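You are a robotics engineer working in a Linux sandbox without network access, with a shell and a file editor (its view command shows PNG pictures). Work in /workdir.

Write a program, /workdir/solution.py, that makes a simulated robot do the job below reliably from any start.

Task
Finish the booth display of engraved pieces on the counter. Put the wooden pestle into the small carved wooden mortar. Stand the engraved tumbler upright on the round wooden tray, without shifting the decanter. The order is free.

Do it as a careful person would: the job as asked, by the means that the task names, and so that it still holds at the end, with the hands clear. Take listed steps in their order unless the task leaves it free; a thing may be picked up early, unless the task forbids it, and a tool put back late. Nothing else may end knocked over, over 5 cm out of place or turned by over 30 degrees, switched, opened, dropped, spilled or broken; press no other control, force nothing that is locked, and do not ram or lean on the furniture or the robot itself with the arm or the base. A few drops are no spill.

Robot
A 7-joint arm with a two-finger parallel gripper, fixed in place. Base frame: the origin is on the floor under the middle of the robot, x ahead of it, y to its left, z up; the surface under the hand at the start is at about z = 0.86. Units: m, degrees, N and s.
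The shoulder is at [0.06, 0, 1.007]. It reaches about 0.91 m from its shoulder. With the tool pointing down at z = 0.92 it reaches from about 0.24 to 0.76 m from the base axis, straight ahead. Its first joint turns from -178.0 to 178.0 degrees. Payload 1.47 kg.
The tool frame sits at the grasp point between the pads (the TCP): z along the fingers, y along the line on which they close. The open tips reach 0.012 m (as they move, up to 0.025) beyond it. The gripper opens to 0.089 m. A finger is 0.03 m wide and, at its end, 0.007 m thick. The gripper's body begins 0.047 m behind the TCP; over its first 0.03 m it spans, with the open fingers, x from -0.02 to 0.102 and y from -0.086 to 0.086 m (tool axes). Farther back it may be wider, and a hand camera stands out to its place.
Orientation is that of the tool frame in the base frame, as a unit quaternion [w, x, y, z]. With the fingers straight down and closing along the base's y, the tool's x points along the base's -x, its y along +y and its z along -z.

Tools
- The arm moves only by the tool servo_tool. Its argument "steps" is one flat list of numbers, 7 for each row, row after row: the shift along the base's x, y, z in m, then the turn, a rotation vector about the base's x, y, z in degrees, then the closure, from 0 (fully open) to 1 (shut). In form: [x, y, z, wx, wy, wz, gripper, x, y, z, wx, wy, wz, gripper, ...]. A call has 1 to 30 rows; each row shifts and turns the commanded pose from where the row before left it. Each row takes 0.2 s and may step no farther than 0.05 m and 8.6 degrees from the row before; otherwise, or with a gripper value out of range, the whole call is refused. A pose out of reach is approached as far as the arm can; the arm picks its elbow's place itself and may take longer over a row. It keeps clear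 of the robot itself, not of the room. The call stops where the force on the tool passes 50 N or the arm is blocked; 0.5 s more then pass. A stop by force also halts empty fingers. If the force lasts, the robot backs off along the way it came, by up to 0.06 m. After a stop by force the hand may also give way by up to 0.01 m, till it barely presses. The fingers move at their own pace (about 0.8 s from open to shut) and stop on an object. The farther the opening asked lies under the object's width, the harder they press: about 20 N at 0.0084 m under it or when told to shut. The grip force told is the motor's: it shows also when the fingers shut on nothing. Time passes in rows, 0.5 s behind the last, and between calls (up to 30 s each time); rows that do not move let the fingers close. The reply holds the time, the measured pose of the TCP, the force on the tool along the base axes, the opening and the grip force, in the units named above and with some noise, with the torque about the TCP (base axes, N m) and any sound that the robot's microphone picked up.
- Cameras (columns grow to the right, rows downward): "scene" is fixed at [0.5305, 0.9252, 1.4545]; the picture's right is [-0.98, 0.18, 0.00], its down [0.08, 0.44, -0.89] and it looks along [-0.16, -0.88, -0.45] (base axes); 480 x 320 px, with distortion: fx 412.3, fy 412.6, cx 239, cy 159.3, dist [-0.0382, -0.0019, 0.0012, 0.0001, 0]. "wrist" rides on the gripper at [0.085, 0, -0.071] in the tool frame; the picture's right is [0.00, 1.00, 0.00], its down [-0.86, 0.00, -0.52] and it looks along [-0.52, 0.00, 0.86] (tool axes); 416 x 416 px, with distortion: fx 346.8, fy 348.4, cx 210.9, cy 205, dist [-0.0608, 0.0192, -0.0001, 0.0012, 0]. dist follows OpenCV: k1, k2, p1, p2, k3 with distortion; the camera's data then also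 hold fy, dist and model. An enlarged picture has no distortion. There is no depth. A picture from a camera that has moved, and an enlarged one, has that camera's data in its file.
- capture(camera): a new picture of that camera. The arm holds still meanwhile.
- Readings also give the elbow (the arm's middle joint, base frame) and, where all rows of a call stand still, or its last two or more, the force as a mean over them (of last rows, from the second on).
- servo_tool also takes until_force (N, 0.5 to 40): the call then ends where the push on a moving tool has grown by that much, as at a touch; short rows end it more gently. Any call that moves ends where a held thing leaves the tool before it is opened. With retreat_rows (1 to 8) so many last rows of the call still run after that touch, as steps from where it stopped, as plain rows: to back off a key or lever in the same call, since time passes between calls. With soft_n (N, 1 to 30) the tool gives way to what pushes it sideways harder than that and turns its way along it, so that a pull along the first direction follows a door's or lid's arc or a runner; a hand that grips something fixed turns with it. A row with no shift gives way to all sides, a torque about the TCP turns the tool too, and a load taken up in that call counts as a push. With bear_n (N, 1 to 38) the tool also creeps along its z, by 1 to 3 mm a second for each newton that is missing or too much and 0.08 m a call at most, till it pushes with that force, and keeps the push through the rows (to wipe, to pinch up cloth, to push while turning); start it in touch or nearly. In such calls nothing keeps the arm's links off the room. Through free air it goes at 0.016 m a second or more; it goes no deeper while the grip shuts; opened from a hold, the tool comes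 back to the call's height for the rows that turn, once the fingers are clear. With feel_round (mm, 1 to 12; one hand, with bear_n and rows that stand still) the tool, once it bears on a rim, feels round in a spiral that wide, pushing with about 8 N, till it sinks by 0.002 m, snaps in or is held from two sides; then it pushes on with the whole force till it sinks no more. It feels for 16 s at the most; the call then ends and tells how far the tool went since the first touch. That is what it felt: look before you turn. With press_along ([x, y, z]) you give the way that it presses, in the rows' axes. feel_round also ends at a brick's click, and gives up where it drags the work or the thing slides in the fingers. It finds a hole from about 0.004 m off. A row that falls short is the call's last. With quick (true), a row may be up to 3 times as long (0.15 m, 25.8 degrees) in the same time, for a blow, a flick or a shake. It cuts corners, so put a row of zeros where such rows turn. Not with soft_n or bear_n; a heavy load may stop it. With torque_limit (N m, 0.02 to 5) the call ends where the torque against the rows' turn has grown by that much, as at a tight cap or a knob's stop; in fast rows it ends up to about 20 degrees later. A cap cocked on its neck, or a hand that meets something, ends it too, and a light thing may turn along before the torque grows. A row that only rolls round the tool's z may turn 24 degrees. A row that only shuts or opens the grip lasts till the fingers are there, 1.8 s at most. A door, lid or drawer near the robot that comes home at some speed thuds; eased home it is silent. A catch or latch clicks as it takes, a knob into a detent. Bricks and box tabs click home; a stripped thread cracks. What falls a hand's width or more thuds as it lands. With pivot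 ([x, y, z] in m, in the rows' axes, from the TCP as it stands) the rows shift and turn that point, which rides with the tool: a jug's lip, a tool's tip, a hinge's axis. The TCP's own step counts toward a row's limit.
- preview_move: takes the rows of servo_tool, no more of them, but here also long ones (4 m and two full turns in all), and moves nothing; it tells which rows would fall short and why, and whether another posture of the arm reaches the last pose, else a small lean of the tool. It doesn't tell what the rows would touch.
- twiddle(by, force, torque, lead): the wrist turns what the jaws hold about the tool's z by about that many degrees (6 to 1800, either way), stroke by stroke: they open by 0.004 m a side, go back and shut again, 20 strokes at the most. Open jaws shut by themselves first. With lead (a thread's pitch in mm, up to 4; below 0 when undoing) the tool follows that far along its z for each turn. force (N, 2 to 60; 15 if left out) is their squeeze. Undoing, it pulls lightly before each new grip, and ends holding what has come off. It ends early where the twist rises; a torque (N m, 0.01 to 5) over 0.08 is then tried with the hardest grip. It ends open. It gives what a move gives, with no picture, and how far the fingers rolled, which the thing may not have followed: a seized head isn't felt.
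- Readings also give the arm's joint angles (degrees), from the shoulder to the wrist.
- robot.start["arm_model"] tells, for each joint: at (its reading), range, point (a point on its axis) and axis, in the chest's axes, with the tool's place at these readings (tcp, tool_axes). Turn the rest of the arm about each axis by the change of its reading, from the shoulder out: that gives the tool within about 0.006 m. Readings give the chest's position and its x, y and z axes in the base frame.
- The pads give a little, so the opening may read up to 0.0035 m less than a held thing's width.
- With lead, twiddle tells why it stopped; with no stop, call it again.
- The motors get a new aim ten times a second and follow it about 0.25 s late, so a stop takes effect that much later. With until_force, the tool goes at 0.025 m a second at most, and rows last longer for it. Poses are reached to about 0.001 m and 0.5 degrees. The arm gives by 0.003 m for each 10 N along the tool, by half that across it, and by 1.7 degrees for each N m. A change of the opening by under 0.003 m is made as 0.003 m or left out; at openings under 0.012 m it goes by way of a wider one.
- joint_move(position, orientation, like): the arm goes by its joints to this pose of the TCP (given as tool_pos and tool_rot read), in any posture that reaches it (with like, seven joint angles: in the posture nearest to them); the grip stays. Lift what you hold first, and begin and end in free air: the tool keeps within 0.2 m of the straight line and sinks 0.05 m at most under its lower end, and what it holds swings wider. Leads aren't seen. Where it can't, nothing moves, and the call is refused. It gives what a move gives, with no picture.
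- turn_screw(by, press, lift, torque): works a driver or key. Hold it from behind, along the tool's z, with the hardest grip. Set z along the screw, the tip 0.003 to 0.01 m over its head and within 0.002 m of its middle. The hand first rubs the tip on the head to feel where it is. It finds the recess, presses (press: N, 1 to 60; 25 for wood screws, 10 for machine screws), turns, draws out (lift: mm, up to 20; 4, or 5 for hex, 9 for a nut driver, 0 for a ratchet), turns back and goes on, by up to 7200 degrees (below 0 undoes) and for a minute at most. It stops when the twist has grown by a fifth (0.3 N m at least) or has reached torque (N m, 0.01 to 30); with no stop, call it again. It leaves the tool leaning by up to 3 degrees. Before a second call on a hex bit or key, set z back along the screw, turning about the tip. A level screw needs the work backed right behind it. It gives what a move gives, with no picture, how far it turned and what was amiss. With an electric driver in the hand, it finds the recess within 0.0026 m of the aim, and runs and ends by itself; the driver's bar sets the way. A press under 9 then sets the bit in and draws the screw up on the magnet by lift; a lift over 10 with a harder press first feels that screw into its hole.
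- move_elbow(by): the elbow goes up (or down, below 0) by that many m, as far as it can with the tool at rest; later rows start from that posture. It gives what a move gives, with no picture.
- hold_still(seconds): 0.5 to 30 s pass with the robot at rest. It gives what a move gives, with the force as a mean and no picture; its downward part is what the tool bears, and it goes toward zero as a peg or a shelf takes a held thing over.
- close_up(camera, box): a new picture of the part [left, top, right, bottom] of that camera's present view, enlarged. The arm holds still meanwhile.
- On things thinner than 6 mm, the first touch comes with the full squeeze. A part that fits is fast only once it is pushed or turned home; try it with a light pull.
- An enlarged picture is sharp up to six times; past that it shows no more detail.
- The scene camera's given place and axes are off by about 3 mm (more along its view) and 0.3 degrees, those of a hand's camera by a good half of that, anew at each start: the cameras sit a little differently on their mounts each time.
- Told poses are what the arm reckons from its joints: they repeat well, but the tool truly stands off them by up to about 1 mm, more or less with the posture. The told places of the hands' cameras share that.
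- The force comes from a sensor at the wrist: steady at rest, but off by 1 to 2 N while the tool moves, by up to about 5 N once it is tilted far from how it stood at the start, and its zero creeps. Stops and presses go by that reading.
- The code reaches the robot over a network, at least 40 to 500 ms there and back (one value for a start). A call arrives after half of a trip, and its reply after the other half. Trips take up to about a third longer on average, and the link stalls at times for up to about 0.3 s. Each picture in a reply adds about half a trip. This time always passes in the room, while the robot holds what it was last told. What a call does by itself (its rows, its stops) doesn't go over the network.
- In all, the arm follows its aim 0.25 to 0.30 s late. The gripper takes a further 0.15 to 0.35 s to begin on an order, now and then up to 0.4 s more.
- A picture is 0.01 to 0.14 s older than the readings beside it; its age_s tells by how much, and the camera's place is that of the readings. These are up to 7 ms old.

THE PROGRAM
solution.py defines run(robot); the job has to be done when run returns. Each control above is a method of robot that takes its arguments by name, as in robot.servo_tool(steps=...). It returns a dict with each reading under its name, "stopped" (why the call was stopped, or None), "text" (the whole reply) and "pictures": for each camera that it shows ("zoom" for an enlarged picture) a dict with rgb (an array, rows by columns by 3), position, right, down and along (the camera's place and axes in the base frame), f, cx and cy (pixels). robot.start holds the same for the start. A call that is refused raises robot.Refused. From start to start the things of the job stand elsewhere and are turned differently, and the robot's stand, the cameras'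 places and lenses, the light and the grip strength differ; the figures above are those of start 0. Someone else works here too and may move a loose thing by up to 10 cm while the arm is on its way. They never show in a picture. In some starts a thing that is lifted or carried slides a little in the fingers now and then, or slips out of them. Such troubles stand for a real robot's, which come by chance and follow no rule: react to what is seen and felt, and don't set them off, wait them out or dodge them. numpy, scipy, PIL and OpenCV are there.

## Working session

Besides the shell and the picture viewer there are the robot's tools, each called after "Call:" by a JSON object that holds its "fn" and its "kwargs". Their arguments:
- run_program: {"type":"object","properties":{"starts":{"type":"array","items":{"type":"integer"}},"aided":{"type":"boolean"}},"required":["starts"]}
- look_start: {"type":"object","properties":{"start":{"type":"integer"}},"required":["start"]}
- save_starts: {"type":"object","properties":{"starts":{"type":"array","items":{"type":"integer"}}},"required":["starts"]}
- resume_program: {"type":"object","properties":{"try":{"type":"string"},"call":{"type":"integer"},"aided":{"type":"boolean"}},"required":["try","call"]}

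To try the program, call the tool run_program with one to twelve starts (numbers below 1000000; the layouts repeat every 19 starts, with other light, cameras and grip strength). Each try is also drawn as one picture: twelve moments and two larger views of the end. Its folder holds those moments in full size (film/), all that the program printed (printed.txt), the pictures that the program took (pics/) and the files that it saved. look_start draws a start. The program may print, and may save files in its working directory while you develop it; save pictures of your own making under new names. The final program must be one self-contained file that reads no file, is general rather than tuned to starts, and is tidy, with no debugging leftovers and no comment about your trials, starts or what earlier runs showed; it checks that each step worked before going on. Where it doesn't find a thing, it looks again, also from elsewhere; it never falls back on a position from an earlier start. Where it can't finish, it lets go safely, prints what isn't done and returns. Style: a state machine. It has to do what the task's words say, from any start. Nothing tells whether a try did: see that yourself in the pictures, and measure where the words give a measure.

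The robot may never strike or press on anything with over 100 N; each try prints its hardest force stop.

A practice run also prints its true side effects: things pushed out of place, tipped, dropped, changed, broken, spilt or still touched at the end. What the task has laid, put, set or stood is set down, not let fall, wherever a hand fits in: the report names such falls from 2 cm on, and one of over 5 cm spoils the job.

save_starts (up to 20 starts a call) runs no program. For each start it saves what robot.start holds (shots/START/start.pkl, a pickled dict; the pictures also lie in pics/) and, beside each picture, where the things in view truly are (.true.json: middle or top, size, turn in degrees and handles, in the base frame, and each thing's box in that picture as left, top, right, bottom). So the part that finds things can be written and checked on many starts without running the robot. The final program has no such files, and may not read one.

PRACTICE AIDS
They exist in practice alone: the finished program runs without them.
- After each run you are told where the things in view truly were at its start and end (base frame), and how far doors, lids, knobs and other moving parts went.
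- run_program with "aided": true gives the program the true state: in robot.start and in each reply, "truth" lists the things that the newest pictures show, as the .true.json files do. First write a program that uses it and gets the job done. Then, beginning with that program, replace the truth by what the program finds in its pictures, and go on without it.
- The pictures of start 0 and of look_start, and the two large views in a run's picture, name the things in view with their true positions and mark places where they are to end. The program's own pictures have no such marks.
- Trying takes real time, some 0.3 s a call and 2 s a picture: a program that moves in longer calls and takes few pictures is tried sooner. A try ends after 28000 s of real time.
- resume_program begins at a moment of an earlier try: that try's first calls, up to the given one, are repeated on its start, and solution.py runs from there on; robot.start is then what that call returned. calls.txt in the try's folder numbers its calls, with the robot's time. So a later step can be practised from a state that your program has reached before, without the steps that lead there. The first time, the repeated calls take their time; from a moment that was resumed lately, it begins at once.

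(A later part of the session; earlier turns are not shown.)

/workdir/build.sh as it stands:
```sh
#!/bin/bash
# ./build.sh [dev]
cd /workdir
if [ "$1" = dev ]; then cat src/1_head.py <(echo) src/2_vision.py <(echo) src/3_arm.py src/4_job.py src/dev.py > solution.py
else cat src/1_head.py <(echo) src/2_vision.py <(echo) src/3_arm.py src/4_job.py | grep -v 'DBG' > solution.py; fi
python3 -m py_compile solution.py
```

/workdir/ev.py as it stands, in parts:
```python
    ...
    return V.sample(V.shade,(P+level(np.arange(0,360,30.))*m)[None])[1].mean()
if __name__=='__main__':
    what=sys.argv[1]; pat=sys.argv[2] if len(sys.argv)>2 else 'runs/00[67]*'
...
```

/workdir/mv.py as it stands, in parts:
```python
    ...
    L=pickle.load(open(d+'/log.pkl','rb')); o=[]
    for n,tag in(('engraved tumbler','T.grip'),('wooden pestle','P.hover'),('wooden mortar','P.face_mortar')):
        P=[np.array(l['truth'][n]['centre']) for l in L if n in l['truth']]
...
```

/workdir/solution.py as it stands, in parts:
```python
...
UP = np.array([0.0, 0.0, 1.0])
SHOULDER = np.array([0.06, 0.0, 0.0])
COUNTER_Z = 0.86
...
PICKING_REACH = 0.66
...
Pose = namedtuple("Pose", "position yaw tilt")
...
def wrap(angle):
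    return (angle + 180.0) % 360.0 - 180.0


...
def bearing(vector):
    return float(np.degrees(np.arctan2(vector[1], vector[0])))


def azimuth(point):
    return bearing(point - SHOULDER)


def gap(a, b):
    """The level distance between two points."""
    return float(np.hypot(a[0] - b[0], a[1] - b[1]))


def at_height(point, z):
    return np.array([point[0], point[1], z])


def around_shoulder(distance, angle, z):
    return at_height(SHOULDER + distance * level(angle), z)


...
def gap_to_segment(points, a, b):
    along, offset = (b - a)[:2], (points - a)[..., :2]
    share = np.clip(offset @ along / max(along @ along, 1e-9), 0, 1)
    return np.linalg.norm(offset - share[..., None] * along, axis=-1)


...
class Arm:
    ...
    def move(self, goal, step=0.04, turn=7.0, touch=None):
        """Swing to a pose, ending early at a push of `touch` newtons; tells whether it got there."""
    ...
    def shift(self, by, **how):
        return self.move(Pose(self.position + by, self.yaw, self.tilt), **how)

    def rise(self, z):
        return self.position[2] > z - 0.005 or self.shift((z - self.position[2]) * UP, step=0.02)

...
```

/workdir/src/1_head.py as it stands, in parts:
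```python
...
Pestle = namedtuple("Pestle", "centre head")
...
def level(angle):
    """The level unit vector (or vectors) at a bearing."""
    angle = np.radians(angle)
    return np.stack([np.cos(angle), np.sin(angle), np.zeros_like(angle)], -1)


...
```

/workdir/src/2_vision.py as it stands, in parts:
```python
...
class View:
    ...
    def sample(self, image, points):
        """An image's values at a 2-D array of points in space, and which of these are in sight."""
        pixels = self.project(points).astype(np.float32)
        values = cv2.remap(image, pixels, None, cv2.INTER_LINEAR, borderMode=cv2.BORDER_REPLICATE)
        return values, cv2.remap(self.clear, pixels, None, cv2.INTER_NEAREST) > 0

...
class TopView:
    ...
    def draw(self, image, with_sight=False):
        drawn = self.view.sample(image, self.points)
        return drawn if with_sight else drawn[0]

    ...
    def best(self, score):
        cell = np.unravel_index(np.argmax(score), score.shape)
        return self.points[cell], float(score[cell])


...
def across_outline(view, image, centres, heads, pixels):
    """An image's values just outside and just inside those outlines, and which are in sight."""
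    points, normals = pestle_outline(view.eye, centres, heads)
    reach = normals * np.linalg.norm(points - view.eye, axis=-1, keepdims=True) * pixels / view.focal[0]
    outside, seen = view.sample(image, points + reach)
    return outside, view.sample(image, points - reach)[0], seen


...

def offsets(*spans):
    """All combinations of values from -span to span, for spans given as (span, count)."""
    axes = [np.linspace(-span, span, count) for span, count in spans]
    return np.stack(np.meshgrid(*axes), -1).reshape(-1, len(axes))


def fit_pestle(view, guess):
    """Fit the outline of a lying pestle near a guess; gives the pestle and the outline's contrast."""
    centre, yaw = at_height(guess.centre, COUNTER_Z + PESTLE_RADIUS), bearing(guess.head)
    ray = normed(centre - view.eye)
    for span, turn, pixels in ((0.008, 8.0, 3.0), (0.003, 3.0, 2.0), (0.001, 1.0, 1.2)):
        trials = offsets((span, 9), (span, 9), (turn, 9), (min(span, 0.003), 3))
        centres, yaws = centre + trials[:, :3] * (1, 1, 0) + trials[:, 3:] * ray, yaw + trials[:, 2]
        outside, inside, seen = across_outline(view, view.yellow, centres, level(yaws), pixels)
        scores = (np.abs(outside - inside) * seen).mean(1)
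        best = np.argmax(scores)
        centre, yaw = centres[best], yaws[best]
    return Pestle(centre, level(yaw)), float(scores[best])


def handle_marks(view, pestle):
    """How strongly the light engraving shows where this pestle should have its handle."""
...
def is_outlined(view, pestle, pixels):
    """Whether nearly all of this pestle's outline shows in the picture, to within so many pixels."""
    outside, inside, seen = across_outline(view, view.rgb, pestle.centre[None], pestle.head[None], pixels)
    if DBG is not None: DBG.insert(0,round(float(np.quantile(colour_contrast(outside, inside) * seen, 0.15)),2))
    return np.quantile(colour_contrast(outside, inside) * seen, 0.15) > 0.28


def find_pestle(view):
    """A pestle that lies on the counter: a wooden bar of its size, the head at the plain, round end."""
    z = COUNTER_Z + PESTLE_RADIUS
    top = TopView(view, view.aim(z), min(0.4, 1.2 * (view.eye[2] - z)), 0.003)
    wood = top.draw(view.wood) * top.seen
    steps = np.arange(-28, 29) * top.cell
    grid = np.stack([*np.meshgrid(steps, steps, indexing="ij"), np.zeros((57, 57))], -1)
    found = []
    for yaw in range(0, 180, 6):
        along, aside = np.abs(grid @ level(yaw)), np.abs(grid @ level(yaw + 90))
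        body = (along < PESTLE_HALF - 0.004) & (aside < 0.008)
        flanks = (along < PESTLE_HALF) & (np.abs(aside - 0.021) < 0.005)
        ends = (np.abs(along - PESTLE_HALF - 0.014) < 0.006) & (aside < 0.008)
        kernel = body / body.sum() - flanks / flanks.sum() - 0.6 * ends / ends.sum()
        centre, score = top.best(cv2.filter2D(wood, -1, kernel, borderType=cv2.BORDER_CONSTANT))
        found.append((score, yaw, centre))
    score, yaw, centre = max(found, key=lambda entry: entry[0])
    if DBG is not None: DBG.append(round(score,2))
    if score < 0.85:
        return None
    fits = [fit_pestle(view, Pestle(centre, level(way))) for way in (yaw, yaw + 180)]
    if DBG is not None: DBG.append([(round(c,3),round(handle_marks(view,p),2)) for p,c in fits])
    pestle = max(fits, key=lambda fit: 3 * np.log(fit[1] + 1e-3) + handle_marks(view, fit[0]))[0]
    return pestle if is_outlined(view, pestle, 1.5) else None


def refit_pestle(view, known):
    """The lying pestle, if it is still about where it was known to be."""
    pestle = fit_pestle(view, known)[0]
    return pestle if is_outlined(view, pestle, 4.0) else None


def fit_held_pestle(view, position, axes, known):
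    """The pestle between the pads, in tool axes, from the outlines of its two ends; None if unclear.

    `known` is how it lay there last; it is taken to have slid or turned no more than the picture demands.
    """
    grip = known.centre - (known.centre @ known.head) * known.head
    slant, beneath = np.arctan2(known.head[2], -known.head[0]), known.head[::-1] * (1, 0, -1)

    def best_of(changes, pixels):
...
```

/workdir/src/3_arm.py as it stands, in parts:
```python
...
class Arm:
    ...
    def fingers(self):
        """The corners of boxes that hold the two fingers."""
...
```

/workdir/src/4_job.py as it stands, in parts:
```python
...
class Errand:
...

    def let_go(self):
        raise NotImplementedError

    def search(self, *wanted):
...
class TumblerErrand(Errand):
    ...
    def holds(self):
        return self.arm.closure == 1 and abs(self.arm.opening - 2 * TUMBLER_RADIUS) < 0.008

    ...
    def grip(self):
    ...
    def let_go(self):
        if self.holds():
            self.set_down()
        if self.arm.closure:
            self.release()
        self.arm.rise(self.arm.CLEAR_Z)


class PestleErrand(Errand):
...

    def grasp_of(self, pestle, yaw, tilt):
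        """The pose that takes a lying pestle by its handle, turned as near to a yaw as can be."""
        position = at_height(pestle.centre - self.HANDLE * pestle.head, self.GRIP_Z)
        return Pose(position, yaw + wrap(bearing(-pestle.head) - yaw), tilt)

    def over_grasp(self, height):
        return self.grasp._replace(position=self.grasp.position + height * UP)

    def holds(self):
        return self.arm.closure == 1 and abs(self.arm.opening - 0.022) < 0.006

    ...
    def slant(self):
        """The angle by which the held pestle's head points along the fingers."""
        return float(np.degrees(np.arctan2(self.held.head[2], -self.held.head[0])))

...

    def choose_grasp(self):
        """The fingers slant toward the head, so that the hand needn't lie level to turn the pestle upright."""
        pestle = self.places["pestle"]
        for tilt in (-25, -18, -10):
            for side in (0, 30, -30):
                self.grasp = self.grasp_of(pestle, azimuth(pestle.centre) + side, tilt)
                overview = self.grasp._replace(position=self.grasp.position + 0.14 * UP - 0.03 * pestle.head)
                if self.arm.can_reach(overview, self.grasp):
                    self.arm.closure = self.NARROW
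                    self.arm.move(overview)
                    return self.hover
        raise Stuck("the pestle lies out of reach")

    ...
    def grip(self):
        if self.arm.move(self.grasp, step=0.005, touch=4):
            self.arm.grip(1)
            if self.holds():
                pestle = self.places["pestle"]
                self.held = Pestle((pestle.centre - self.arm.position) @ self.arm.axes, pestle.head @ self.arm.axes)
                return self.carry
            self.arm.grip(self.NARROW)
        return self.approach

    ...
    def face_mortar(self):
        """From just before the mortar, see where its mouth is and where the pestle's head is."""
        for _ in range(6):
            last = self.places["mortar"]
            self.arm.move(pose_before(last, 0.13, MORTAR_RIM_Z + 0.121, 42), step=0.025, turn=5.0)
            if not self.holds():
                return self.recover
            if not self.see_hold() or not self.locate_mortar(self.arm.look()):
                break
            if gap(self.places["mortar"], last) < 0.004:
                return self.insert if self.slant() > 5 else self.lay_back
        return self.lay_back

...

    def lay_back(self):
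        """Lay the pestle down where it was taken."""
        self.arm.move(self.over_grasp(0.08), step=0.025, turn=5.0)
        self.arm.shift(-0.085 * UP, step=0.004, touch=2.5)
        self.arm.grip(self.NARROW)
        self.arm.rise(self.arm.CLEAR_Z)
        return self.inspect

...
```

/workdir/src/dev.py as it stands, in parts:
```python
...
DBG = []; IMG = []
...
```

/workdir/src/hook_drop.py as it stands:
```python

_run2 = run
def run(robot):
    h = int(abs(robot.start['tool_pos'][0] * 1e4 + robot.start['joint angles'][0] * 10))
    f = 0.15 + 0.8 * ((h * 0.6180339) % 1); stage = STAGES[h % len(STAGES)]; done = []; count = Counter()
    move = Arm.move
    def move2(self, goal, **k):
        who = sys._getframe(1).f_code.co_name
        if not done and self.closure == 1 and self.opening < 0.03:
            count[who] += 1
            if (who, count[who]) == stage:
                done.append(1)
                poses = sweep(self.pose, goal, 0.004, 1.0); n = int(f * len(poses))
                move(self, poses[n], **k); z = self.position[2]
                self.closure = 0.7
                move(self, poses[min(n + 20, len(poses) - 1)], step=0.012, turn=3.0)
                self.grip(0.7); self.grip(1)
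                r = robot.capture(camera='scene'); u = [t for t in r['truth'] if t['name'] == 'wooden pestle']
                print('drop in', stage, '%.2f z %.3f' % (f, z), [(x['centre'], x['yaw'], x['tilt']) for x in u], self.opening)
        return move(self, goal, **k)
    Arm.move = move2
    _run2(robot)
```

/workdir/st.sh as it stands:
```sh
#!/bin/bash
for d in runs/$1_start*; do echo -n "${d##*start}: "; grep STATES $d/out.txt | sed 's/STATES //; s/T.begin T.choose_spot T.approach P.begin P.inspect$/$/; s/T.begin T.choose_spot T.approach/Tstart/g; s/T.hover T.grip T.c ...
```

View /workdir/v/a.png

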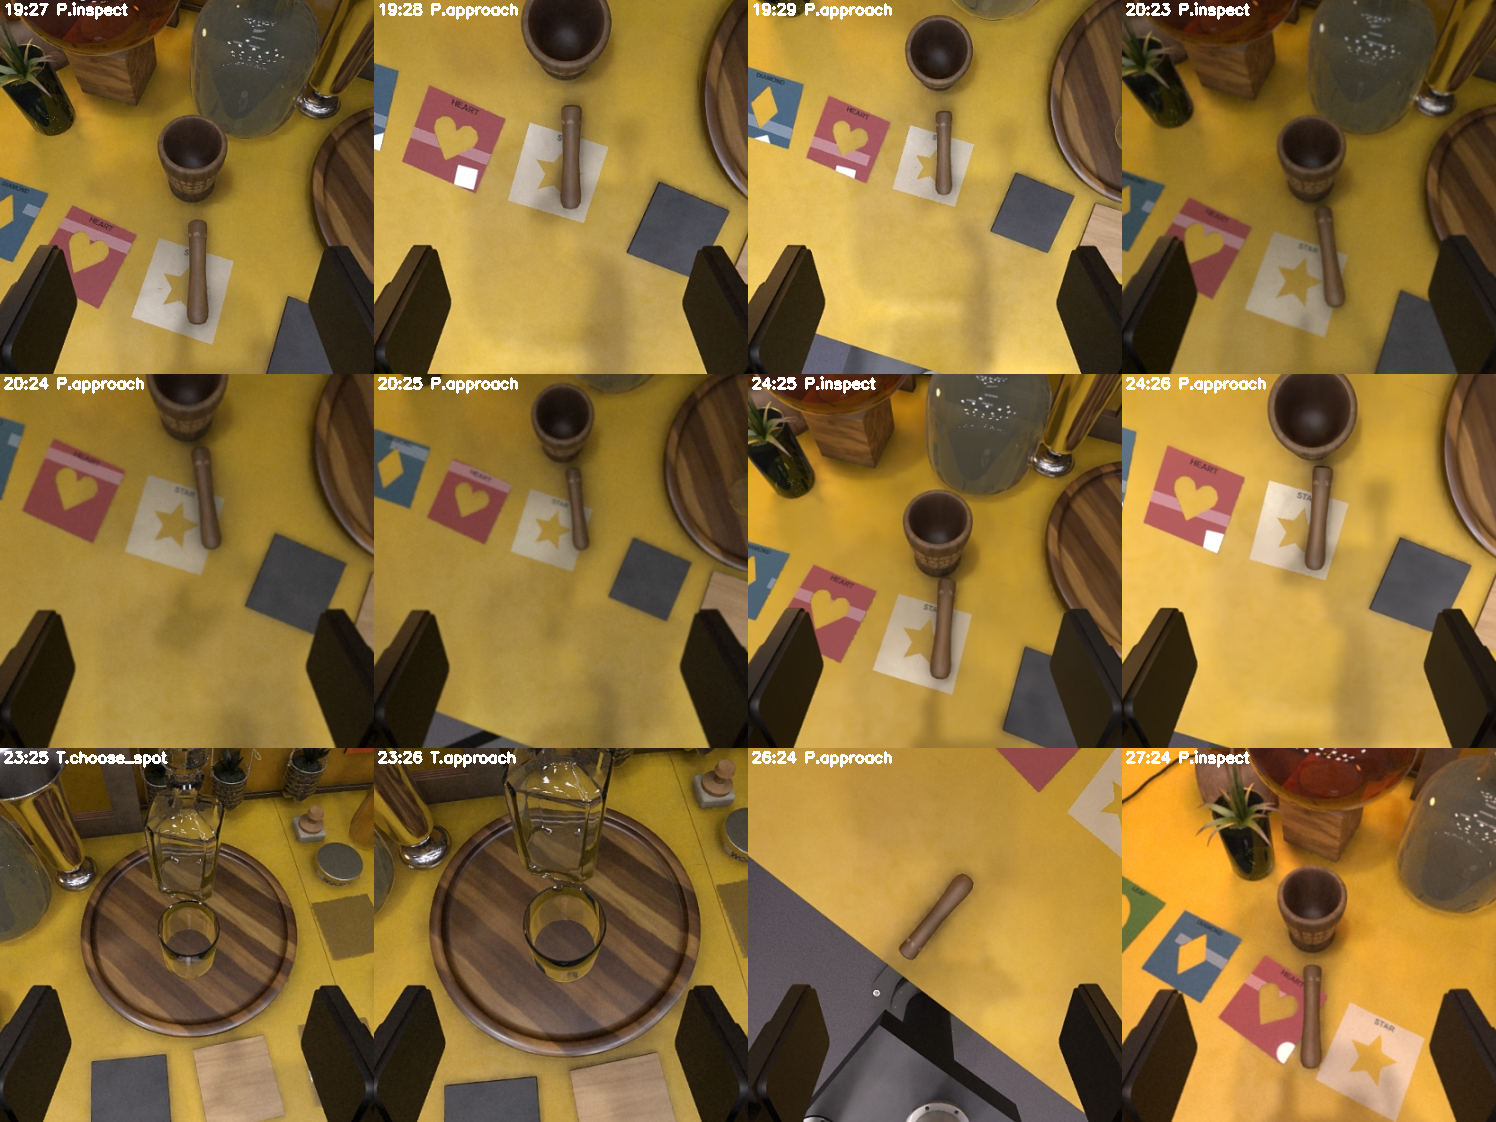

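```bash
cd /workdir && cp src/2_vision.py v/vision_old.py && python3 - <<'E'
p='src/2_vision.py'; s=open(p).read()
s=s.replace('''def offsets(*spans):''','''def hue_contrast(a, b):
    """Like the colour contrast, but blind to shadows."""
    return np.std(np.log((a + 8) / (b + 8)), axis=-1)


def offsets(*spans):''')
s=s.replace('''        outside, inside, seen = across_outline(view, view.yellow, centres, level(yaws), pixels)
        scores = (np.abs(outside - inside) * seen).mean(1)
''','''        outside, inside, seen = across_outline(view, view.rgb, centres, level(yaws), pixels)
        scores = (hue_contrast(outside, inside) * seen).mean(1)
''')
old=s[s.index("    score, yaw, centre = max(found, key=lambda entry: entry[0])"):s.index("def refit_pestle")]
new='''    for score, yaw, centre in sorted(found, key=lambda entry: -entry[0])[:6]:
        if DBG is not None: DBG.append(round(score,2))
        if score < 0.5:
            break
        fits = [fit_pestle(view, Pestle(centre, level(way))) for way in (yaw, yaw + 180)]
        if DBG is not None: DBG.append([(round(c,3),round(handle_marks(view,p),2)) for p,c in fits])
        pestle = max(fits, key=lambda fit: 3 * np.log(fit[1] + 1e-3) + handle_marks(view, fit[0]))[0]
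        if is_outlined(view, pestle, 1.5):
            return pestle
    return None


'''
s=s.replace(old,new)
open(p,'w').write(s)
E
cat > ev6.py <<'E'
import sys,glob,pickle,numpy as np,time
from multiprocessing import Pool
g={}
exec(open('src/1_head.py').read()+open(sys.argv[1]).read()+open('src/3_arm.py').read(),g)
g['DBG']=[]; g['IMG']=[]
def one(f):
    out=[]
    try: L=pickle.load(open(f,'rb'))
    except Exception: return out
    if not L or 'known' not in L[0] or 'R' not in L[0]: return out
    for i,l in enumerate(L):
        if l['tag'] in ('T.carry','T.grip','P.face_mortar'): continue
        if not l['known']: continue
        t=l['truth'].get('wooden pestle'); k=l['known'].get('wooden pestle')
        if not l['truth']: continue
        a=g['Arm'].__new__(g['Arm']); a.position=l['p']; a.axes=l['R']; a.opening=l['w']
        v=g['View'](l['pic'],a.fingers()); g['DBG'].clear(); t0=time.time()
        p=g['find_pestle'](v); dt=time.time()-t0
        vis=False; e=ey=None
        if k is not None and k['tilt']>80:
            c=np.array(k['centre']); h=g['level'](k['yaw']+90.)
            pts=(c+np.linspace(-.066,.066,9)[:,None]*h)[None]
            vis=bool(v.sample(v.shade,pts)[1].all())
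            if p is not None: e=g['gap'](p.centre,c)*1000; ey=g['wrap'](g['bearing'](p.head)-k['yaw']-90)
        out.append((f.split('/')[1],i,l['tag'],vis,p is not None,e,ey,dt,repr(g['DBG'])[:150]))
    return out
if __name__=='__main__':
    R=sum(Pool(8).map(one,sorted(glob.glob('runs/0*/log.pkl'))),[])
    pickle.dump(R,open('v/ev6.pkl','wb'))
    vis=[r for r in R if r[3]]; print(len(R),'pics; visible',len(vis),'found',sum(r[4] for r in vis),'time',np.mean([r[7] for r in R]))
    for tag in sorted({r[2] for r in vis}):
        q=[r for r in vis if r[2]==tag]; f=[r for r in q if r[4] and r[5]<20]
        if f: print(tag,len(q),len(f),'err mm med %.1f max %.1f'%(np.median([r[5] for r in f]),max(r[5] for r in f)),'yaw',np.percentile([abs(r[6]) for r in f],[50,90,100]).round(1),'flips',sum(abs(r[6])>90 for r in f))
    print('false',[(r[0],r[1],r[2],r[5] and round(r[5])) for r in R if r[4] and (r[5] is None or r[5]>20)])
    print('flips',[(r[0],r[1],r[2]) for r in R if r[4] and r[5] is not None and r[5]<20 and abs(r[6])>90])
    print('missed P',[(r[0],r[1],r[2]) for r in vis if not r[4] and r[2] in('P.approach','P.hover')][:40])
E
nproc; time python3 ev6.py v/vision_old.py; time python3 ev6.py src/2_vision.py
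```

```text
2
1695 pics; visible 453 found 292 time 0.9161262287151145
P.approach 100 69 err mm med 2.2 max 3.7 yaw [  0.2   0.2 179.2] flips 1
P.begin 8 8 err mm med 1.7 max 3.5 yaw [0.1 0.2 0.2] flips 0
P.hover 123 65 err mm med 3.0 max 5.1 yaw [  0.    0.2 179.8] flips 1
P.inspect 13 7 err mm med 1.7 max 2.5 yaw [  0.2  71.9 179.2] flips 1
T.approach 35 27 err mm med 1.5 max 2.4 yaw [0.  0.2 0.2] flips 0
T.begin 63 63 err mm med 1.7 max 6.0 yaw [0.2 0.5 0.8] flips 0
T.hover 25 10 err mm med 1.0 max 2.4 yaw [0.2 0.2 0.2] flips 0
T.inspect 6 2 err mm med 1.0 max 1.2 yaw [0.1 0.2 0.2] flips 0
pes_far 10 10 err mm med 1.9 max 4.3 yaw [0.2 0.2 0.2] flips 0
pes_hi 9 9 err mm med 2.5 max 4.2 yaw [0.  0.2 0.2] flips 0
pes_lo 10 4 err mm med 1.6 max 5.4 yaw [0. 0. 0.] flips 0
survey 17 17 err mm med 1.8 max 5.1 yaw [0.2 0.5 1. ] flips 0
tum_hi 3 1 err mm med 1.9 max 1.9 yaw [0.2 0.2 0.2] flips 0
false []
flips [('014_start30', 29, 'P.inspect'), ('014_start30', 30, 'P.approach'), ('014_start30', 31, 'P.hover')]
missed P [('009_start19', 26, 'P.hover'), ('009_start19', 29, 'P.hover'), ('009_start19', 32, 'P.hover'), ('009_start19', 35, 'P.hover'), ('009_start19', 38, 'P.hover'), ('009_start19', 41, 'P.hover'), ('009_start19', 44, 'P.hover'), ('009_start19', 47, 'P.hover'), ('009_start19', 50, 'P.hover'), ('009_start19', 53, 'P.hover'), ('009_start19', 59, 'P.hover'), ('009_start19', 62, 'P.hover'), ('009_start19', 65, 'P.hover'), ('009_start19', 68, 'P.hover'), ('009_start19', 71, 'P.hover'), ('009_start19', 74, 'P.hover'), ('009_start19', 77, 'P.hover'), ('009_start19', 80, 'P.hover'), ('009_start19', 83, 'P.hover'), ('009_start19', 86, 'P.hover'), ('009_start20', 23, 'P.hover'), ('009_start21', 25, 'P.hover'), ('009_start23', 22, 'P.hover'), ('009_start24', 42, 'P.hover'), ('009_start25',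 30, 'P.hover'), ('009_start26', 25, 'P.hover'), ('009_start27', 26, 'P.hover'), ('009_start27', 29, 'P.hover'), ('009_start27', 32, 'P.hover'), ('009_start27', 35, 'P.hover'), ('009_start27', 38, 'P.hover'), ('009_start27', 41, 'P.hover'), ('009_start27', 44, 'P.hover'), ('009_start27', 47, 'P.hover'), ('009_start27', 50, 'P.hover'), ('009_start27', 53, 'P.hover'), ('009_start27', 59, 'P.hover'), ('009_start27', 62, 'P.hover'), ('009_start27', 65, 'P.hover'), ('009_start28', 24, 'P.hover')]
Still running in the background as job /tmp/bash_jobs.1000/97bd36ebe965 (pid 4028).
real	3m48.737s
user	6m46.635s
sys	0m35.447s
```

```bash
cat /tmp/bash_jobs.1000/97bd36ebe965/stdout | tail -n +19 | cut -c1-1500; cat /tmp/bash_jobs.1000/97bd36ebe965/stderr; ps aux | grep ev6 | head -3
```

```text
real	3m48.737s
user	6m46.635s
sys	0m35.447s
```

```bash
cat /tmp/bash_jobs.1000/97bd36ebe965/stdout | tail -n +18 | cut -c1-900; cd /workdir; python3 - <<'E'
import pickle
R=pickle.load(open('v/ev6.pkl','rb'))
for r in R:
    if r[0].startswith('014') and r[3] and r[2] in('P.approach','P.inspect') and r[1]>22 and r[0][-2:] in('19','20','24','23','26','27','30') : print(r[0],r[1],r[2],r[4],r[5] and round(r[5],1),r[6] and round(r[6]),r[8][:110].replace('np.float64','').replace('np.float32',''))
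E
```

```text
missed P [('009_start19', 26, 'P.hover'), ('009_start19', 29, 'P.hover'), ('009_start19', 32, 'P.hover'), ('009_start19', 35, 'P.hover'), ('009_start19', 38, 'P.hover'), ('009_start19', 41, 'P.hover'), ('009_start19', 44, 'P.hover'), ('009_start19', 47, 'P.hover'), ('009_start19', 50, 'P.hover'), ('009_start19', 53, 'P.hover'), ('009_start19', 59, 'P.hover'), ('009_start19', 62, 'P.hover'), ('009_start19', 65, 'P.hover'), ('009_start19', 68, 'P.hover'), ('009_start19', 71, 'P.hover'), ('009_start19', 74, 'P.hover'), ('009_start19', 77, 'P.hover'), ('009_start19', 80, 'P.hover'), ('009_start19', 83, 'P.hover'), ('009_start19', 86, 'P.hover'), ('009_start20', 23, 'P.hover'), ('009_start21', 25, 'P.hover'), ('009_start23', 22, 'P.hover'), ('009_start24', 42, 'P.hover'), ('009_start25', 30, 'P.hover'), ('009_start26', 25, 'P.hover'), ('009_start27', 26, 'P.hover'), ('009_start27', 29, 'P.hov
1695 pics; visible 453 found 177 time 5.044623063658543
P.approach 100 31 err mm med 4.7 max 13.9 yaw [  1.8 175.2 179.8] flips 12
P.begin 8 1 err mm med 1.5 max 1.5 yaw [0.2 0.2 0.2] flips 0
P.hover 123 94 err mm med 2.8 max 7.2 yaw [  0.5   0.8 180. ] flips 4
P.inspect 13 9 err mm med 2.5 max 5.4 yaw [  0.8 174.6 179.2] flips 3
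T.approach 35 8 err mm med 3.7 max 5.6 yaw [2.2 2.6 3.2] flips 0
T.begin 63 14 err mm med 4.3 max 5.6 yaw [  0.5   2.5 178.5] flips 1
T.hover 25 3 err mm med 2.0 max 2.4 yaw [0.8 1.  1. ] flips 0
pes_at 10 1 err mm med 0.6 max 0.6 yaw [0.5 0.5 0.5] flips 0
pes_hi 9 3 err mm med 2.6 max 5.4 yaw [0.2 0.8 1. ] flips 0
pes_lo 10 9 err mm med 2.1 max 4.4 yaw [0.2 0.5 0.5] flips 0
survey 17 2 err mm med 4.9 max 5.0 yaw [2.  2.8 3. ] flips 0
tum_hi 3 1 err mm med 4.7 max 4.7 yaw [1.8 1.8 1.8] flips 0
false [('006_start7', 4, 'far', 479), ('007_start1', 4, 'far', 478), ('007_start9', 4, 'far', 665), ('007_start9', 33, 'pes_done', None), ('009_start22', 6, 'T.begin', 723), ('009_start23', 4, 'T.begin', 480), ('009_start23', 19, 'P.inspect', 716), ('009_start23', 25, 'P.inspect', None), ('009_start24', 45, 'P.inspect', None), ('009_start25', 4, 'T.begin', 475), ('010_start25', 4, 'P.begin', 476), ('010_start25', 16, 'T.begin', None), ('010_start29', 12, 'P.inspect', None), ('010_start29', 35, 'P.inspect', None), ('011_start32', 4, 'T.begin', 483), ('011_start34', 4, 'T.begin', 475), ('011_start35', 4, 'T.begin', 479), ('011_start37', 5, 'T.begin', 477), ('012_start32', 4, 'T.begin', 484), ('012_start36', 5, 'T.begin', 632), ('013_start23', 4, 'T.begin', 477), ('013_start31', 6, 'T.begin', 667), ('013_start33', 5, 'T.begin', 641), ('014_start22', 6, 'T.begin', 722), ('014_start23', 4, 'T
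flips [('009_start19', 35, 'P.hover'), ('009_start19', 47, 'P.hover'), ('013_start26', 1, 'T.begin'), ('014_start20', 23, 'P.inspect'), ('014_start20', 24, 'P.approach'), ('014_start20', 28, 'P.approach'), ('014_start20', 29, 'P.approach'), ('014_start20', 30, 'P.approach'), ('014_start20', 41, 'P.approach'), ('014_start20', 49, 'P.inspect'), ('014_start20', 52, 'P.approach'), ('014_start20', 53, 'P.approach'), ('014_start20', 65, 'P.approach'), ('014_start24', 29, 'P.approach'), ('014_start24', 38, 'P.approach'), ('014_start24', 53, 'P.approach'), ('014_start30', 29, 'P.inspect'), ('014_start30', 30, 'P.approach'), ('014_start30', 31, 'P.hover'), ('014_start30', 32, 'P.hover')]
missed P [('009_start19', 24, 'P.approach'), ('009_start19', 27, 'P.approach'), ('009_start19', 30, 'P.approach'), ('009_start19', 33, 'P.approach'), ('009_start19', 34, 'P.hover'), ('009_start19', 36, 'P.approach'), ('009_start19', 38, 'P.hover'), ('009_start19', 39, 'P.approach'), ('009_start19', 40, 'P.hover'), ('009_start19', 42, 'P.approach'), ('009_start19', 43, 'P.hover'), ('009_start19', 45, 'P.approach'), ('009_start19', 48, 'P.approach'), ('009_start19', 51, 'P.approach'), ('009_start19', 57, 'P.approach'), ('009_start19', 58, 'P.hover'), ('009_start19', 60, 'P.approach'), ('009_start19', 63, 'P.approach'), ('009_start19', 66, 'P.approach'), ('009_start19', 68, 'P.hover'), ('009_start19', 69, 'P.approach'), ('009_start19', 72, 'P.approach'), ('009_start19', 75, 'P.approach'), ('009_start19', 76, 'P.hover'), ('009_start19', 78, 'P.approach'), ('009_start19', 79, 'P.hover'), ('00
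014_start19 24 P.approach False None None [0.24, 0.25, 0.2, 0.21, 0.19, 1.0, [(0.074, 0.2), (0.069, 0.03)], 0.95, [(0.069, 0.03), (0.074, 0.19)], 0.94, 
014_start19 27 P.inspect True 4.5 1 [0.42, 1.0, [(0.099, 0.04), (0.115, 0.22)]]
014_start19 28 P.approach True 4.7 1 [0.4, 0.99, [(0.112, 0.0), (0.107, 0.24)]]
014_start19 29 P.approach True 5.2 1 [0.54, 0.99, [(0.084, 0.07), (0.104, 0.27)]]
014_start19 31 P.approach True 3.4 2 [0.35, 0.98, [(0.112, 0.03), (0.113, 0.2)]]
014_start19 32 P.approach True 4.9 1 [0.47, 1.0, [(0.116, 0.04), (0.12, 0.23)]]
014_start19 33 P.approach True 5.1 1 [0.44, 1.0, [(0.096, 0.03), (0.104, 0.22)]]
014_start19 35 P.approach True 4.8 1 [0.45, 1.0, [(0.107, 0.02), (0.11, 0.23)]]
014_start19 36 P.approach True 5.5 1 [0.49, 1.0, [(0.116, 0.04), (0.12, 0.22)]]
014_start19 38 P.approach True 4.4 2 [0.28, 0.98, [(0.108, 0.03), (0.108, 0.21)]]
014_start19 54 P.approach True 5.4 2 [0.39, 0.16, 0.99, [(0.093, 0.05), (0.083, 0.04)], 0.98, [(0.102, 0.02), (0.106, 0.25)]]
014_start19 60 P.inspect True 5.4 2 [0.36, 1.0, [(0.111, 0.03), (0.108, 0.28)]]
014_start19 62 P.approach True 3.9 1 [0.48, 0.98, [(0.106, 0.04), (0.108, 0.2)]]
014_start19 66 P.approach True 6.0 2 [0.44, 0.21, 0.18, 1.0, [(0.094, 0.04), (0.088, 0.2)], 0.98, [(0.096, 0.04), (0.087, 0.2)], 0.91, [(0.108, 0.0
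014_start19 78 P.approach True 5.1 1 [0.46, 0.99, [(0.097, 0.04), (0.112, 0.22)]]
014_start20 23 P.inspect True 2.2 174 [0.31, 0.76, [(0.085, 0.03), (0.087, 0.21)]]
014_start20 24 P.approach True 3.5 174 [0.28, 0.28, 0.28, 0.77, [(0.082, 0.03), (0.087, 0.29)], 0.7, [(0.082, 0.03), (0.087, 0.29)], 0.66, [(0.082, 0
014_start20 25 P.approach False None None [0.0, 0.23, 0.0, 0.21, 0.01, 0.26, 0.72, [(0.078, 0.02), (0.078, 0.23)], 0.69, [(0.055, 0.11), (0.057, 0.04)],
014_start20 28 P.approach True 11.0 173 [0.29, 0.84, [(0.104, 0.03), (0.101, 0.22)]]
014_start20 29 P.approach True 7.5 173 [0.39, 0.83, [(0.141, 0.0), (0.14, 0.18)]]
014_start20 30 P.approach True 6.8 174 [0.3, 0.83, [(0.094, 0.03), (0.093, 0.2)]]
014_start20 41 P.approach True 2.5 171 [0.28, 0.81, [(0.106, 0.02), (0.104, 0.23)]]
014_start20 42 P.approach False None None [0.05, 0.26, 0.05, 0.24, 0.24, 0.24, 0.7, [(0.092, 0.02), (0.09, 0.22)], 0.65, [(0.092, 0.02), (0.09, 0.22)], 
014_start20 49 P.inspect True 1.4 173 [0.31, 0.77, [(0.086, 0.05), (0.087, 0.24)]]
014_start20 52 P.approach True 11.0 173 [0.3, 0.84, [(0.102, 0.06), (0.1, 0.22)]]
014_start20 53 P.approach True 7.1 173 [0.39, 0.82, [(0.137, 0.04), (0.137, 0.22)]]
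014_start20 54 P.approach False None None [0.25, 0.26, 0.26, 0.22, 0.26, 0.26, 0.81, [(0.09, 0.02), (0.092, 0.2)], 0.75, [(0.09, 0.01), (0.092, 0.2)], 0
014_start20 65 P.approach True 2.1 171 [0.28, 0.84, [(0.106, 0.03), (0.104, 0.23)]]
014_start20 66 P.approach False None None [0.05, 0.05, 0.23, 0.23, 0.25, 0.24, 0.72, [(0.093, 0.02), (0.089, 0.24)], 0.66, [(0.093, 0.02), (0.089, 0.24)
014_start23 23 P.inspect True 2.1 1 [0.41, 1.0, [(0.099, 0.04), (0.102, 0.22)]]
014_start23 24 P.approach True 2.2 0 [0.35, 0.99, [(0.1, 0.04), (0.107, 0.24)]]
014_start23 27 P.inspect True 2.1 0 [0.35, 1.0, [(0.1, 0.07), (0.098, 0.23)]]
014_start23 28 P.approach True 1.8 0 [0.36, 0.99, [(0.097, 0.02), (0.106, 0.26)]]
014_start24 25 P.inspect True 2.5 0 [0.47, 0.16, 0.17, 0.68, [(0.086, 0.05), (0.086, 0.03)], 0.67, [(0.085, 0.04), (0.086, 0.03)], 0.65, [(0.108, 
014_start24 26 P.approach False None None [0.02, 0.06, 0.14, 0.14, 0.07, 0.14, 0.69, [(0.078, 0.05), (0.079, 0.07)], 0.67, [(0.077, 0.07), (0.062, 0.14)
014_start24 27 P.approach False None None [0.13, 0.24, 0.27, 0.25, 0.26, 0.27, 0.73, [(0.091, 0.04), (0.091, 0.06)], 0.69, [(0.091, 0.04), (0.091, 0.06)
014_start24 29 P.approach True 13.9 -176 [0.34, 0.07, 0.0, 0.04, 0.0, 0.19, 0.64, [(0.093, 0.06), (0.093, 0.03)], 0.64, [(0.066, 0.33), (0.068, 0.09)],
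014_start24 33 P.approach False None None [0.0, 0.0, 0.06, 0.0, 0.0, 0.0, 0.68, [(0.097, 0.04), (0.092, 0.02)], 0.65, [(0.098, 0.04), (0.09, 0.08)], 0.6
014_start24 38 P.approach True 4.5 -180 [0.43, 0.94, [(0.111, 0.01), (0.089, 0.19)]]
014_start24 45 P.approach True 350.4 21 [0.3, 0.18, 0.02, 0.18, 0.18, 0.18, 0.73, [(0.093, 0.02), (0.094, 0.02)], 0.71, [(0.092, 0.03), (0.094, 0.02)]
014_start24 51 P.inspect True 2.8 1 [0.4, 0.67, [(0.103, 0.01), (0.109, 0.21)]]
014_start24 53 P.approach True 13.8 -175 [0.29, 0.65, [(0.09, 0.06), (0.091, 0.03)]]
014_start24 62 P.approach True 3.4 0.0 [0.43, 0.95, [(0.09, 0.04), (0.117, 0.21)]]
014_start24 69 P.approach False None None [0.01, 0.23, 0.0, 0.27, 0.21, 0.21, 0.74, [(0.092, 0.02), (0.096, 0.03)], 0.71, [(0.093, 0.02), (0.096, 0.03)]
014_start26 24 P.approach False None None [0.09, 0.16, 0.17, 0.26, 0.26, 0.15, 1.0, [(0.078, 0.22), (0.075, 0.03)], 0.95, [(0.078, 0.2), (0.084, 0.03)],
014_start26 27 P.inspect False None None [0.04, 0.04, 0.19, 0.25, 0.25, 0.2, 0.99, [(0.087, 0.03), (0.093, 0.19)], 0.98, [(0.081, 0.02), (0.093, 0.22)]
014_start26 28 P.approach True 3.2 0 [0.28, 0.26, 0.98, [(0.106, 0.02), (0.114, 0.17)], 0.98, [(0.107, 0.02), (0.109, 0.23)]]
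014_start26 31 P.inspect False None None [0.03, 0.0, 0.22, 0.22, 0.23, 0.22, 0.98, [(0.087, 0.03), (0.094, 0.18)], 0.98, [(0.088, 0.03), (0.09, 0.19)],
014_start26 32 P.approach False None None [0.0, 0.0, 0.24, 0.27, 0.24, 0.24, 0.99, [(0.111, 0.03), (0.111, 0.2)], 0.98, [(0.106, 0.03), (0.111, 0.2)], 0
014_start27 24 P.inspect False None None [0.11, 0.2, 0.24, 0.24, 0.24, 0.24, 0.91, [(0.086, 0.02), (0.085, 0.34)], 0.87, [(0.086, 0.02), (0.085, 0.34)]
014_start27 25 P.approach False None None [0.0, 0.24, 0.25, 0.22, 0.25, 0.25, 0.9, [(0.084, 0.03), (0.084, 0.33)], 0.9, [(0.084, 0.03), (0.084, 0.33)], 
014_start27 28 P.inspect False None None [0.08, 0.2, 0.26, 0.21, 0.26, 0.27, 0.88, [(0.085, 0.03), (0.084, 0.34)], 0.88, [(0.085, 0.03), (0.084, 0.34)]
014_start27 29 P.approach True 2.0 4 [0.3, 0.26, 0.26, 0.9, [(0.085, 0.04), (0.086, 0.33)], 0.89, [(0.085, 0.04), (0.086, 0.33)], 0.82, [(0.078, 0.
014_start30 24 P.approach False None None [0.0, 0.0, 0.17, 0.21, 0.17, 0.17, 1.0, [(0.063, 0.17), (0.066, 0.02)], 0.99, [(0.063, 0.17), (0.061, 0.02)], 
014_start30 29 P.inspect True 3.1 179 [0.36, 0.94, [(0.088, 0.27), (0.085, 0.04)]]
014_start30 30 P.approach True 3.8 179 [0.39, 0.93, [(0.093, 0.28), (0.088, 0.02)]]
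```

```bash
cd /workdir && cp v/vision_old.py src/2_vision.py && python3 - <<'E'
p='src/2_vision.py'; s=open(p).read()
s=s.replace('''def fit_pestle(view, guess):
    """Fit the outline of a lying pestle near a guess; gives the pestle and the outline's contrast."""''','''def fit_pestle(view, image, guess):
    """Fit the outline of a lying pestle to an image, near a guess; gives the pestle and the outline's contrast."""''')
s=s.replace('''across_outline(view, view.yellow, centres, level(yaws), pixels)
        scores = (np.abs(outside - inside) * seen).mean(1)''','''across_outline(view, image, centres, level(yaws), pixels)
        scores = (np.linalg.norm(np.atleast_3d(outside - inside), axis=-1) * seen).mean(1)''')
s=s.replace('''    wood = top.draw(view.wood) * top.seen
''','''    wood = top.draw(view.wood) * top.seen
    bulky = cv2.morphologyEx(np.maximum(wood, top.draw(view.bright) < 0.3), cv2.MORPH_OPEN,
                             cv2.getStructuringElement(cv2.MORPH_ELLIPSE, (15, 15)))
    slim = wood * (1 - bulky)
''')
s=s.replace('''        kernel = body / body.sum() - flanks / flanks.sum() - 0.6 * ends / ends.sum()
        centre, score = top.best(cv2.filter2D(wood, -1, kernel, borderType=cv2.BORDER_CONSTANT))
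''','''        terms = ((slim, body / body.sum() - 0.6 * ends / ends.sum()), (wood, -1.0 * flanks / flanks.sum()))
        centre, score = top.best(sum(cv2.filter2D(image, -1, kernel, borderType=cv2.BORDER_CONSTANT)
                                     for image, kernel in terms))
''')
old=s[s.index("    fits = [fit_pestle(view, Pestle(centre, level(way)))"):s.index("def fit_held_pestle")]
new='''    # Yellowness sets it off from the counter whatever the shadows; on anything else all colours are needed.
    for image in (view.yellow, view.rgb):
        fits = [fit_pestle(view, image, Pestle(centre, level(way))) for way in (yaw, yaw + 180)]
        if DBG is not None: DBG.append([(round(c,3),round(handle_marks(view,p),2)) for p,c in fits])
        pestle = max(fits, key=lambda fit: 3 * np.log(fit[1] + 1e-3) + handle_marks(view, fit[0]))[0]
        if is_outlined(view, pestle, 1.5):
            return pestle
    return None


def refit_pestle(view, known):
    """The lying pestle, if it is still about where it was known to be."""
    for image in (view.yellow, view.rgb):
        pestle = fit_pestle(view, image, known)[0]
        if is_outlined(view, pestle, 4.0):
            return pestle
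    return None


'''
s=s.replace(old,new).replace("    if score < 0.85:\n        return None\n    # Yell","    if score < 0.75:\n        return None\n    # Yell")
open(p,'w').write(s)
p='ev6.py'; s=open(p).read()
s=s.replace("Pool(8)","Pool(2)").replace("from multiprocessing import Pool","from multiprocessing import Pool\nimport cv2; cv2.setNumThreads(1)").replace("glob.glob('runs/0*/log.pkl')","sum([glob.glob('runs/%s*/log.pkl'%q) for q in sys.argv[2:]],[])")
s=s.replace("        if not l['known']: continue","        if not l['known'] or (f[5:8]=='014' and i>34): continue")
open(p,'w').write(s)
E
cat > ev6b.py <<'E'
import pickle
R=pickle.load(open('v/ev6.pkl','rb'))
for r in R:
    if r[0].startswith('014') and r[3] and r[2] in('P.approach','P.inspect') and r[1]>22 and r[0][-2:] in('19','20','24','23','26','27','30') : print(r[0][-2:],r[1],r[2][2:5],r[4],r[5] and round(r[5],1),r[6] and round(r[6]),r[8].replace('np.float64','').replace('np.float32','')[:90])
E
export OMP_NUM_THREADS=1 OPENBLAS_NUM_THREADS=1; time python3 ev6.py src/2_vision.py 014 013 | cut -c1-500; python3 ev6b.py
```

```text
368 pics; visible 114 found 106 time 0.5381320326224618
P.approach 33 32 err mm med 2.5 max 13.8 yaw [  0.2 173.4 179.2] flips 7
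P.hover 27 25 err mm med 2.9 max 5.1 yaw [  0.    0.7 179.8] flips 1
P.inspect 10 10 err mm med 1.7 max 4.9 yaw [  0.2 173.6 179.2] flips 2
T.approach 12 12 err mm med 2.1 max 6.4 yaw [0.2 3.7 3.8] flips 0
T.begin 25 25 err mm med 1.7 max 6.0 yaw [0.2 0.4 0.5] flips 0
T.hover 6 2 err mm med 2.2 max 2.4 yaw [0.2 0.2 0.2] flips 0
false []
flips [('014_start20', 23, 'P.inspect'), ('014_start20', 24, 'P.approach'), ('014_start20', 25, 'P.approach'), ('014_start20', 28, 'P.approach'), ('014_start20', 29, 'P.approach'), ('014_start20', 30, 'P.approach'), ('014_start24', 29, 'P.approach'), ('014_start30', 29, 'P.inspect'), ('014_start30', 30, 'P.approach'), ('014_start30', 31, 'P.hover')]
missed P [('014_start19', 34, 'P.hover'), ('014_start24', 33, 'P.approach'), ('014_start30', 32, 'P.hover')]
19 24 app True 1.9 0 [0.65, 1.0, [(0.263, 0.3), (0.256, 0.03)]]
19 27 ins True 4.9 0 [0.56, 0.1, 1.0, [(0.159, 0.02), (0.155, 0.19)], [(72.557, 0.04), (77.576, 0.18)]]
19 28 app True 3.1 0 [0.53, 0.07, 0.99, [(0.139, -0.0), (0.139, 0.21)], [(73.155, 0.01), (79.234, 0.22)]]
19 29 app True 3.0 0 [0.71, 0.09, 0.99, [(0.161, 0.06), (0.155, 0.2)], [(93.04, 0.02), (98.197, 0.21)]]
19 31 app True 3.1 0 [0.58, 0.98, [(0.172, 0.02), (0.172, 0.21)]]
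19 32 app True 3.2 0 [0.65, 0.1, 1.0, [(0.138, 0.01), (0.14, 0.23)], [(76.417, 0.04), (82.605, 0.23)]]
19 33 app True 3.6 0.0 [0.7, 1.0, [(0.144, 0.0), (0.143, 0.2)]]
20 23 ins True 0.5 173 [0.39, 1.0, [(0.148, 0.03), (0.153, 0.22)]]
20 24 app True 2.6 173 [0.37, 0.97, [(0.138, 0.03), (0.15, 0.29)]]
20 25 app True 3.5 172 [0.36, 0.97, [(0.138, 0.03), (0.142, 0.23)]]
20 28 app True 6.5 173 [0.34, 0.27, 0.84, [(0.134, 0.04), (0.134, 0.22)], [(31.834, 0.03), (32.775, 0.22)]]
20 29 app True 5.5 174 [0.41, 0.83, [(0.237, 0.01), (0.241, 0.19)]]
20 30 app True 5.4 174 [0.33, 0.99, [(0.173, 0.02), (0.181, 0.19)]]
23 23 ins True 1.9 0 [0.65, 1.0, [(0.178, 0.06), (0.186, 0.24)]]
23 24 app True 2.2 0 [0.63, 0.99, [(0.157, 0.03), (0.161, 0.25)]]
23 27 ins True 1.7 0 [0.56, 1.0, [(0.168, 0.07), (0.178, 0.23)]]
23 28 app True 2.1 0.0 [0.62, 0.99, [(0.152, 0.02), (0.157, 0.26)]]
24 25 ins True 1.6 0 [0.51, 0.18, 0.97, [(0.13, 0.05), (0.128, 0.02)], [(71.097, 0.03), (73.17, 0.23)]]
24 26 app True 2.7 0 [0.71, 0.16, 0.78, [(0.123, 0.05), (0.119, 0.02)], [(75.998, 0.02), (79.295, 0.21)]]
24 27 app True 2.3 0 [0.74, 0.21, 0.84, [(0.137, 0.04), (0.137, 0.03)], [(76.554, 0.01), (81.279, 0.21)]]
24 29 app True 13.8 -176 [0.3, 0.89, [(0.147, 0.06), (0.141, 0.03)]]
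24 33 app False None None [0.0, 0.07, 0.92, [(0.117, 0.04), (0.109, 0.11)], [(63.577, 0.02), (68.099, 0.22)]]
26 24 app True 2.3 0.0 [0.64, 1.0, [(0.241, 0.32), (0.234, 0.03)]]
26 27 ins True 2.5 0 [0.6, 0.99, [(0.25, 0.03), (0.255, 0.38)]]
26 28 app True 1.6 0 [0.56, 0.98, [(0.266, 0.02), (0.271, 0.37)]]
26 31 ins True 2.1 0 [0.57, 0.98, [(0.245, 0.02), (0.25, 0.36)]]
26 32 app True 2.1 0 [0.52, 0.99, [(0.262, 0.03), (0.264, 0.35)]]
27 24 ins True 1.1 0 [0.57, 0.93, [(0.163, 0.02), (0.175, 0.33)]]
27 25 app True 1.3 0.0 [0.48, 0.9, [(0.177, 0.04), (0.185, 0.31)]]
27 28 ins True 1.4 0 [0.55, 0.92, [(0.166, 0.04), (0.177, 0.33)]]
27 29 app True 1.2 0.0 [0.53, 0.92, [(0.18, 0.03), (0.189, 0.3)]]
30 24 app True 2.0 0 [0.55, 1.0, [(0.259, 0.23), (0.254, 0.02)]]
30 29 ins True 1.2 -179 [0.46, 0.94, [(0.179, 0.26), (0.173, 0.04)]]
30 30 app True 2.0 -179 [0.48, 0.93, [(0.196, 0.28), (0.191, 0.05)]]
real	1m42.887s
user	2m59.415s
sys	0m15.252s
```

```bash
cd /workdir && python3 - <<'E'
p='src/4_job.py'; s=open(p).read()
old=s[s.index('    def grasp_of(self'):s.index('    def over_grasp')]
new='''    def grasp_of(self, pestle, yaw, tilt):
        """The pose that takes a lying pestle, near a yaw: by the handle at a tilt below 0, else by the middle."""
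        turn = wrap(bearing(-pestle.head) - yaw)
        if tilt < 0:
            return Pose(at_height(pestle.centre - self.HANDLE * pestle.head, self.GRIP_Z), yaw + turn, tilt)
        yaw += wrap(2 * turn) / 2
        return Pose(at_height(pestle.centre - 0.008 * level(yaw), self.GRIP_Z), yaw, tilt)

'''
s=s.replace(old,new)
s=s.replace("abs(self.arm.opening - 0.022) < 0.006","abs(self.arm.opening - 0.021) < 0.008")
old=s[s.index('    def choose_grasp(self'):s.index('            for side in (0, 30, -30)')]
new='''    def choose_grasp(self):
        """The fingers slant toward the head, so that the hand needn't lie level to turn the pestle upright.

        Where there is no room for that, the pestle is first taken by its middle and laid down elsewhere.
        """
        pestle = self.places["pestle"]
        camera = pestle.centre - 0.17 * pestle.head
        has_room = (gap_to_segment(self.places["mortar"], pestle.centre, camera) > 0.15
                    and gap(camera, SHOULDER) < PICKING_REACH)
        for tilt in (-25, -18, -10, 25, 15) if has_room else (25, 15):
'''
s=s.replace(old,new)
s=s.replace('''pestle.head @ self.arm.axes)
                return self.carry
''','''pestle.head @ self.arm.axes)
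                return self.carry if self.grasp.tilt < 0 else self.lay_down
''')
s=s.replace("self.lay_back","self.lay_down")
old=s[s.index('    def lay_back(self'):s.index('    def let_go(self):\n        if self.holds():\n            self.lay_down')]
new='''    def lay_down(self):
        """Lay the pestle down well short of the mortar, across the way to it."""
        reach = np.clip(gap(self.places["mortar"], SHOULDER) - 0.25, 0.38, 0.48)
        angle, aside = azimuth(self.places["mortar"]), self.arm.yaw - azimuth(self.arm.position)
        flat = np.clip(wrap(-2 * self.slant()) / 2, -25, 35)
        self.arm.rise(self.GRIP_Z + 0.04)
        for goal in (Pose(around_shoulder(reach, angle, self.arm.position[2]), angle + aside, self.arm.tilt),
                     Pose(around_shoulder(reach, angle, self.GRIP_Z + 0.04), angle + np.copysign(90, aside), flat)):
            self.arm.move(goal, step=0.02, turn=5.0)
            if not self.holds():
                return self.recover
        self.arm.shift(-0.045 * UP, step=0.003, touch=2.5)
        self.arm.grip(self.NARROW)
        return self.recover

    def recover(self):
        """The pestle has left the hand; it is looked for below."""
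        self.places["pestle"] = Pestle(at_height(self.arm.position, COUNTER_Z), level(self.arm.yaw))
        self.arm.rise(self.arm.CLEAR_Z)
        self.arm.grip(0)
        return self.inspect

'''
s=s.replace(old,new)
open(p,'w').write(s)
E
sed -i 's/lay_back/lay_down/' src/dev.py
./build.sh dev; (echo "STAGES=[('carry',2),('face_mortar',1),('insert',1),('insert',2),('face_mortar',1)]"; cat src/hook_drop.py) >> solution.py
```

```text
(no output)
```

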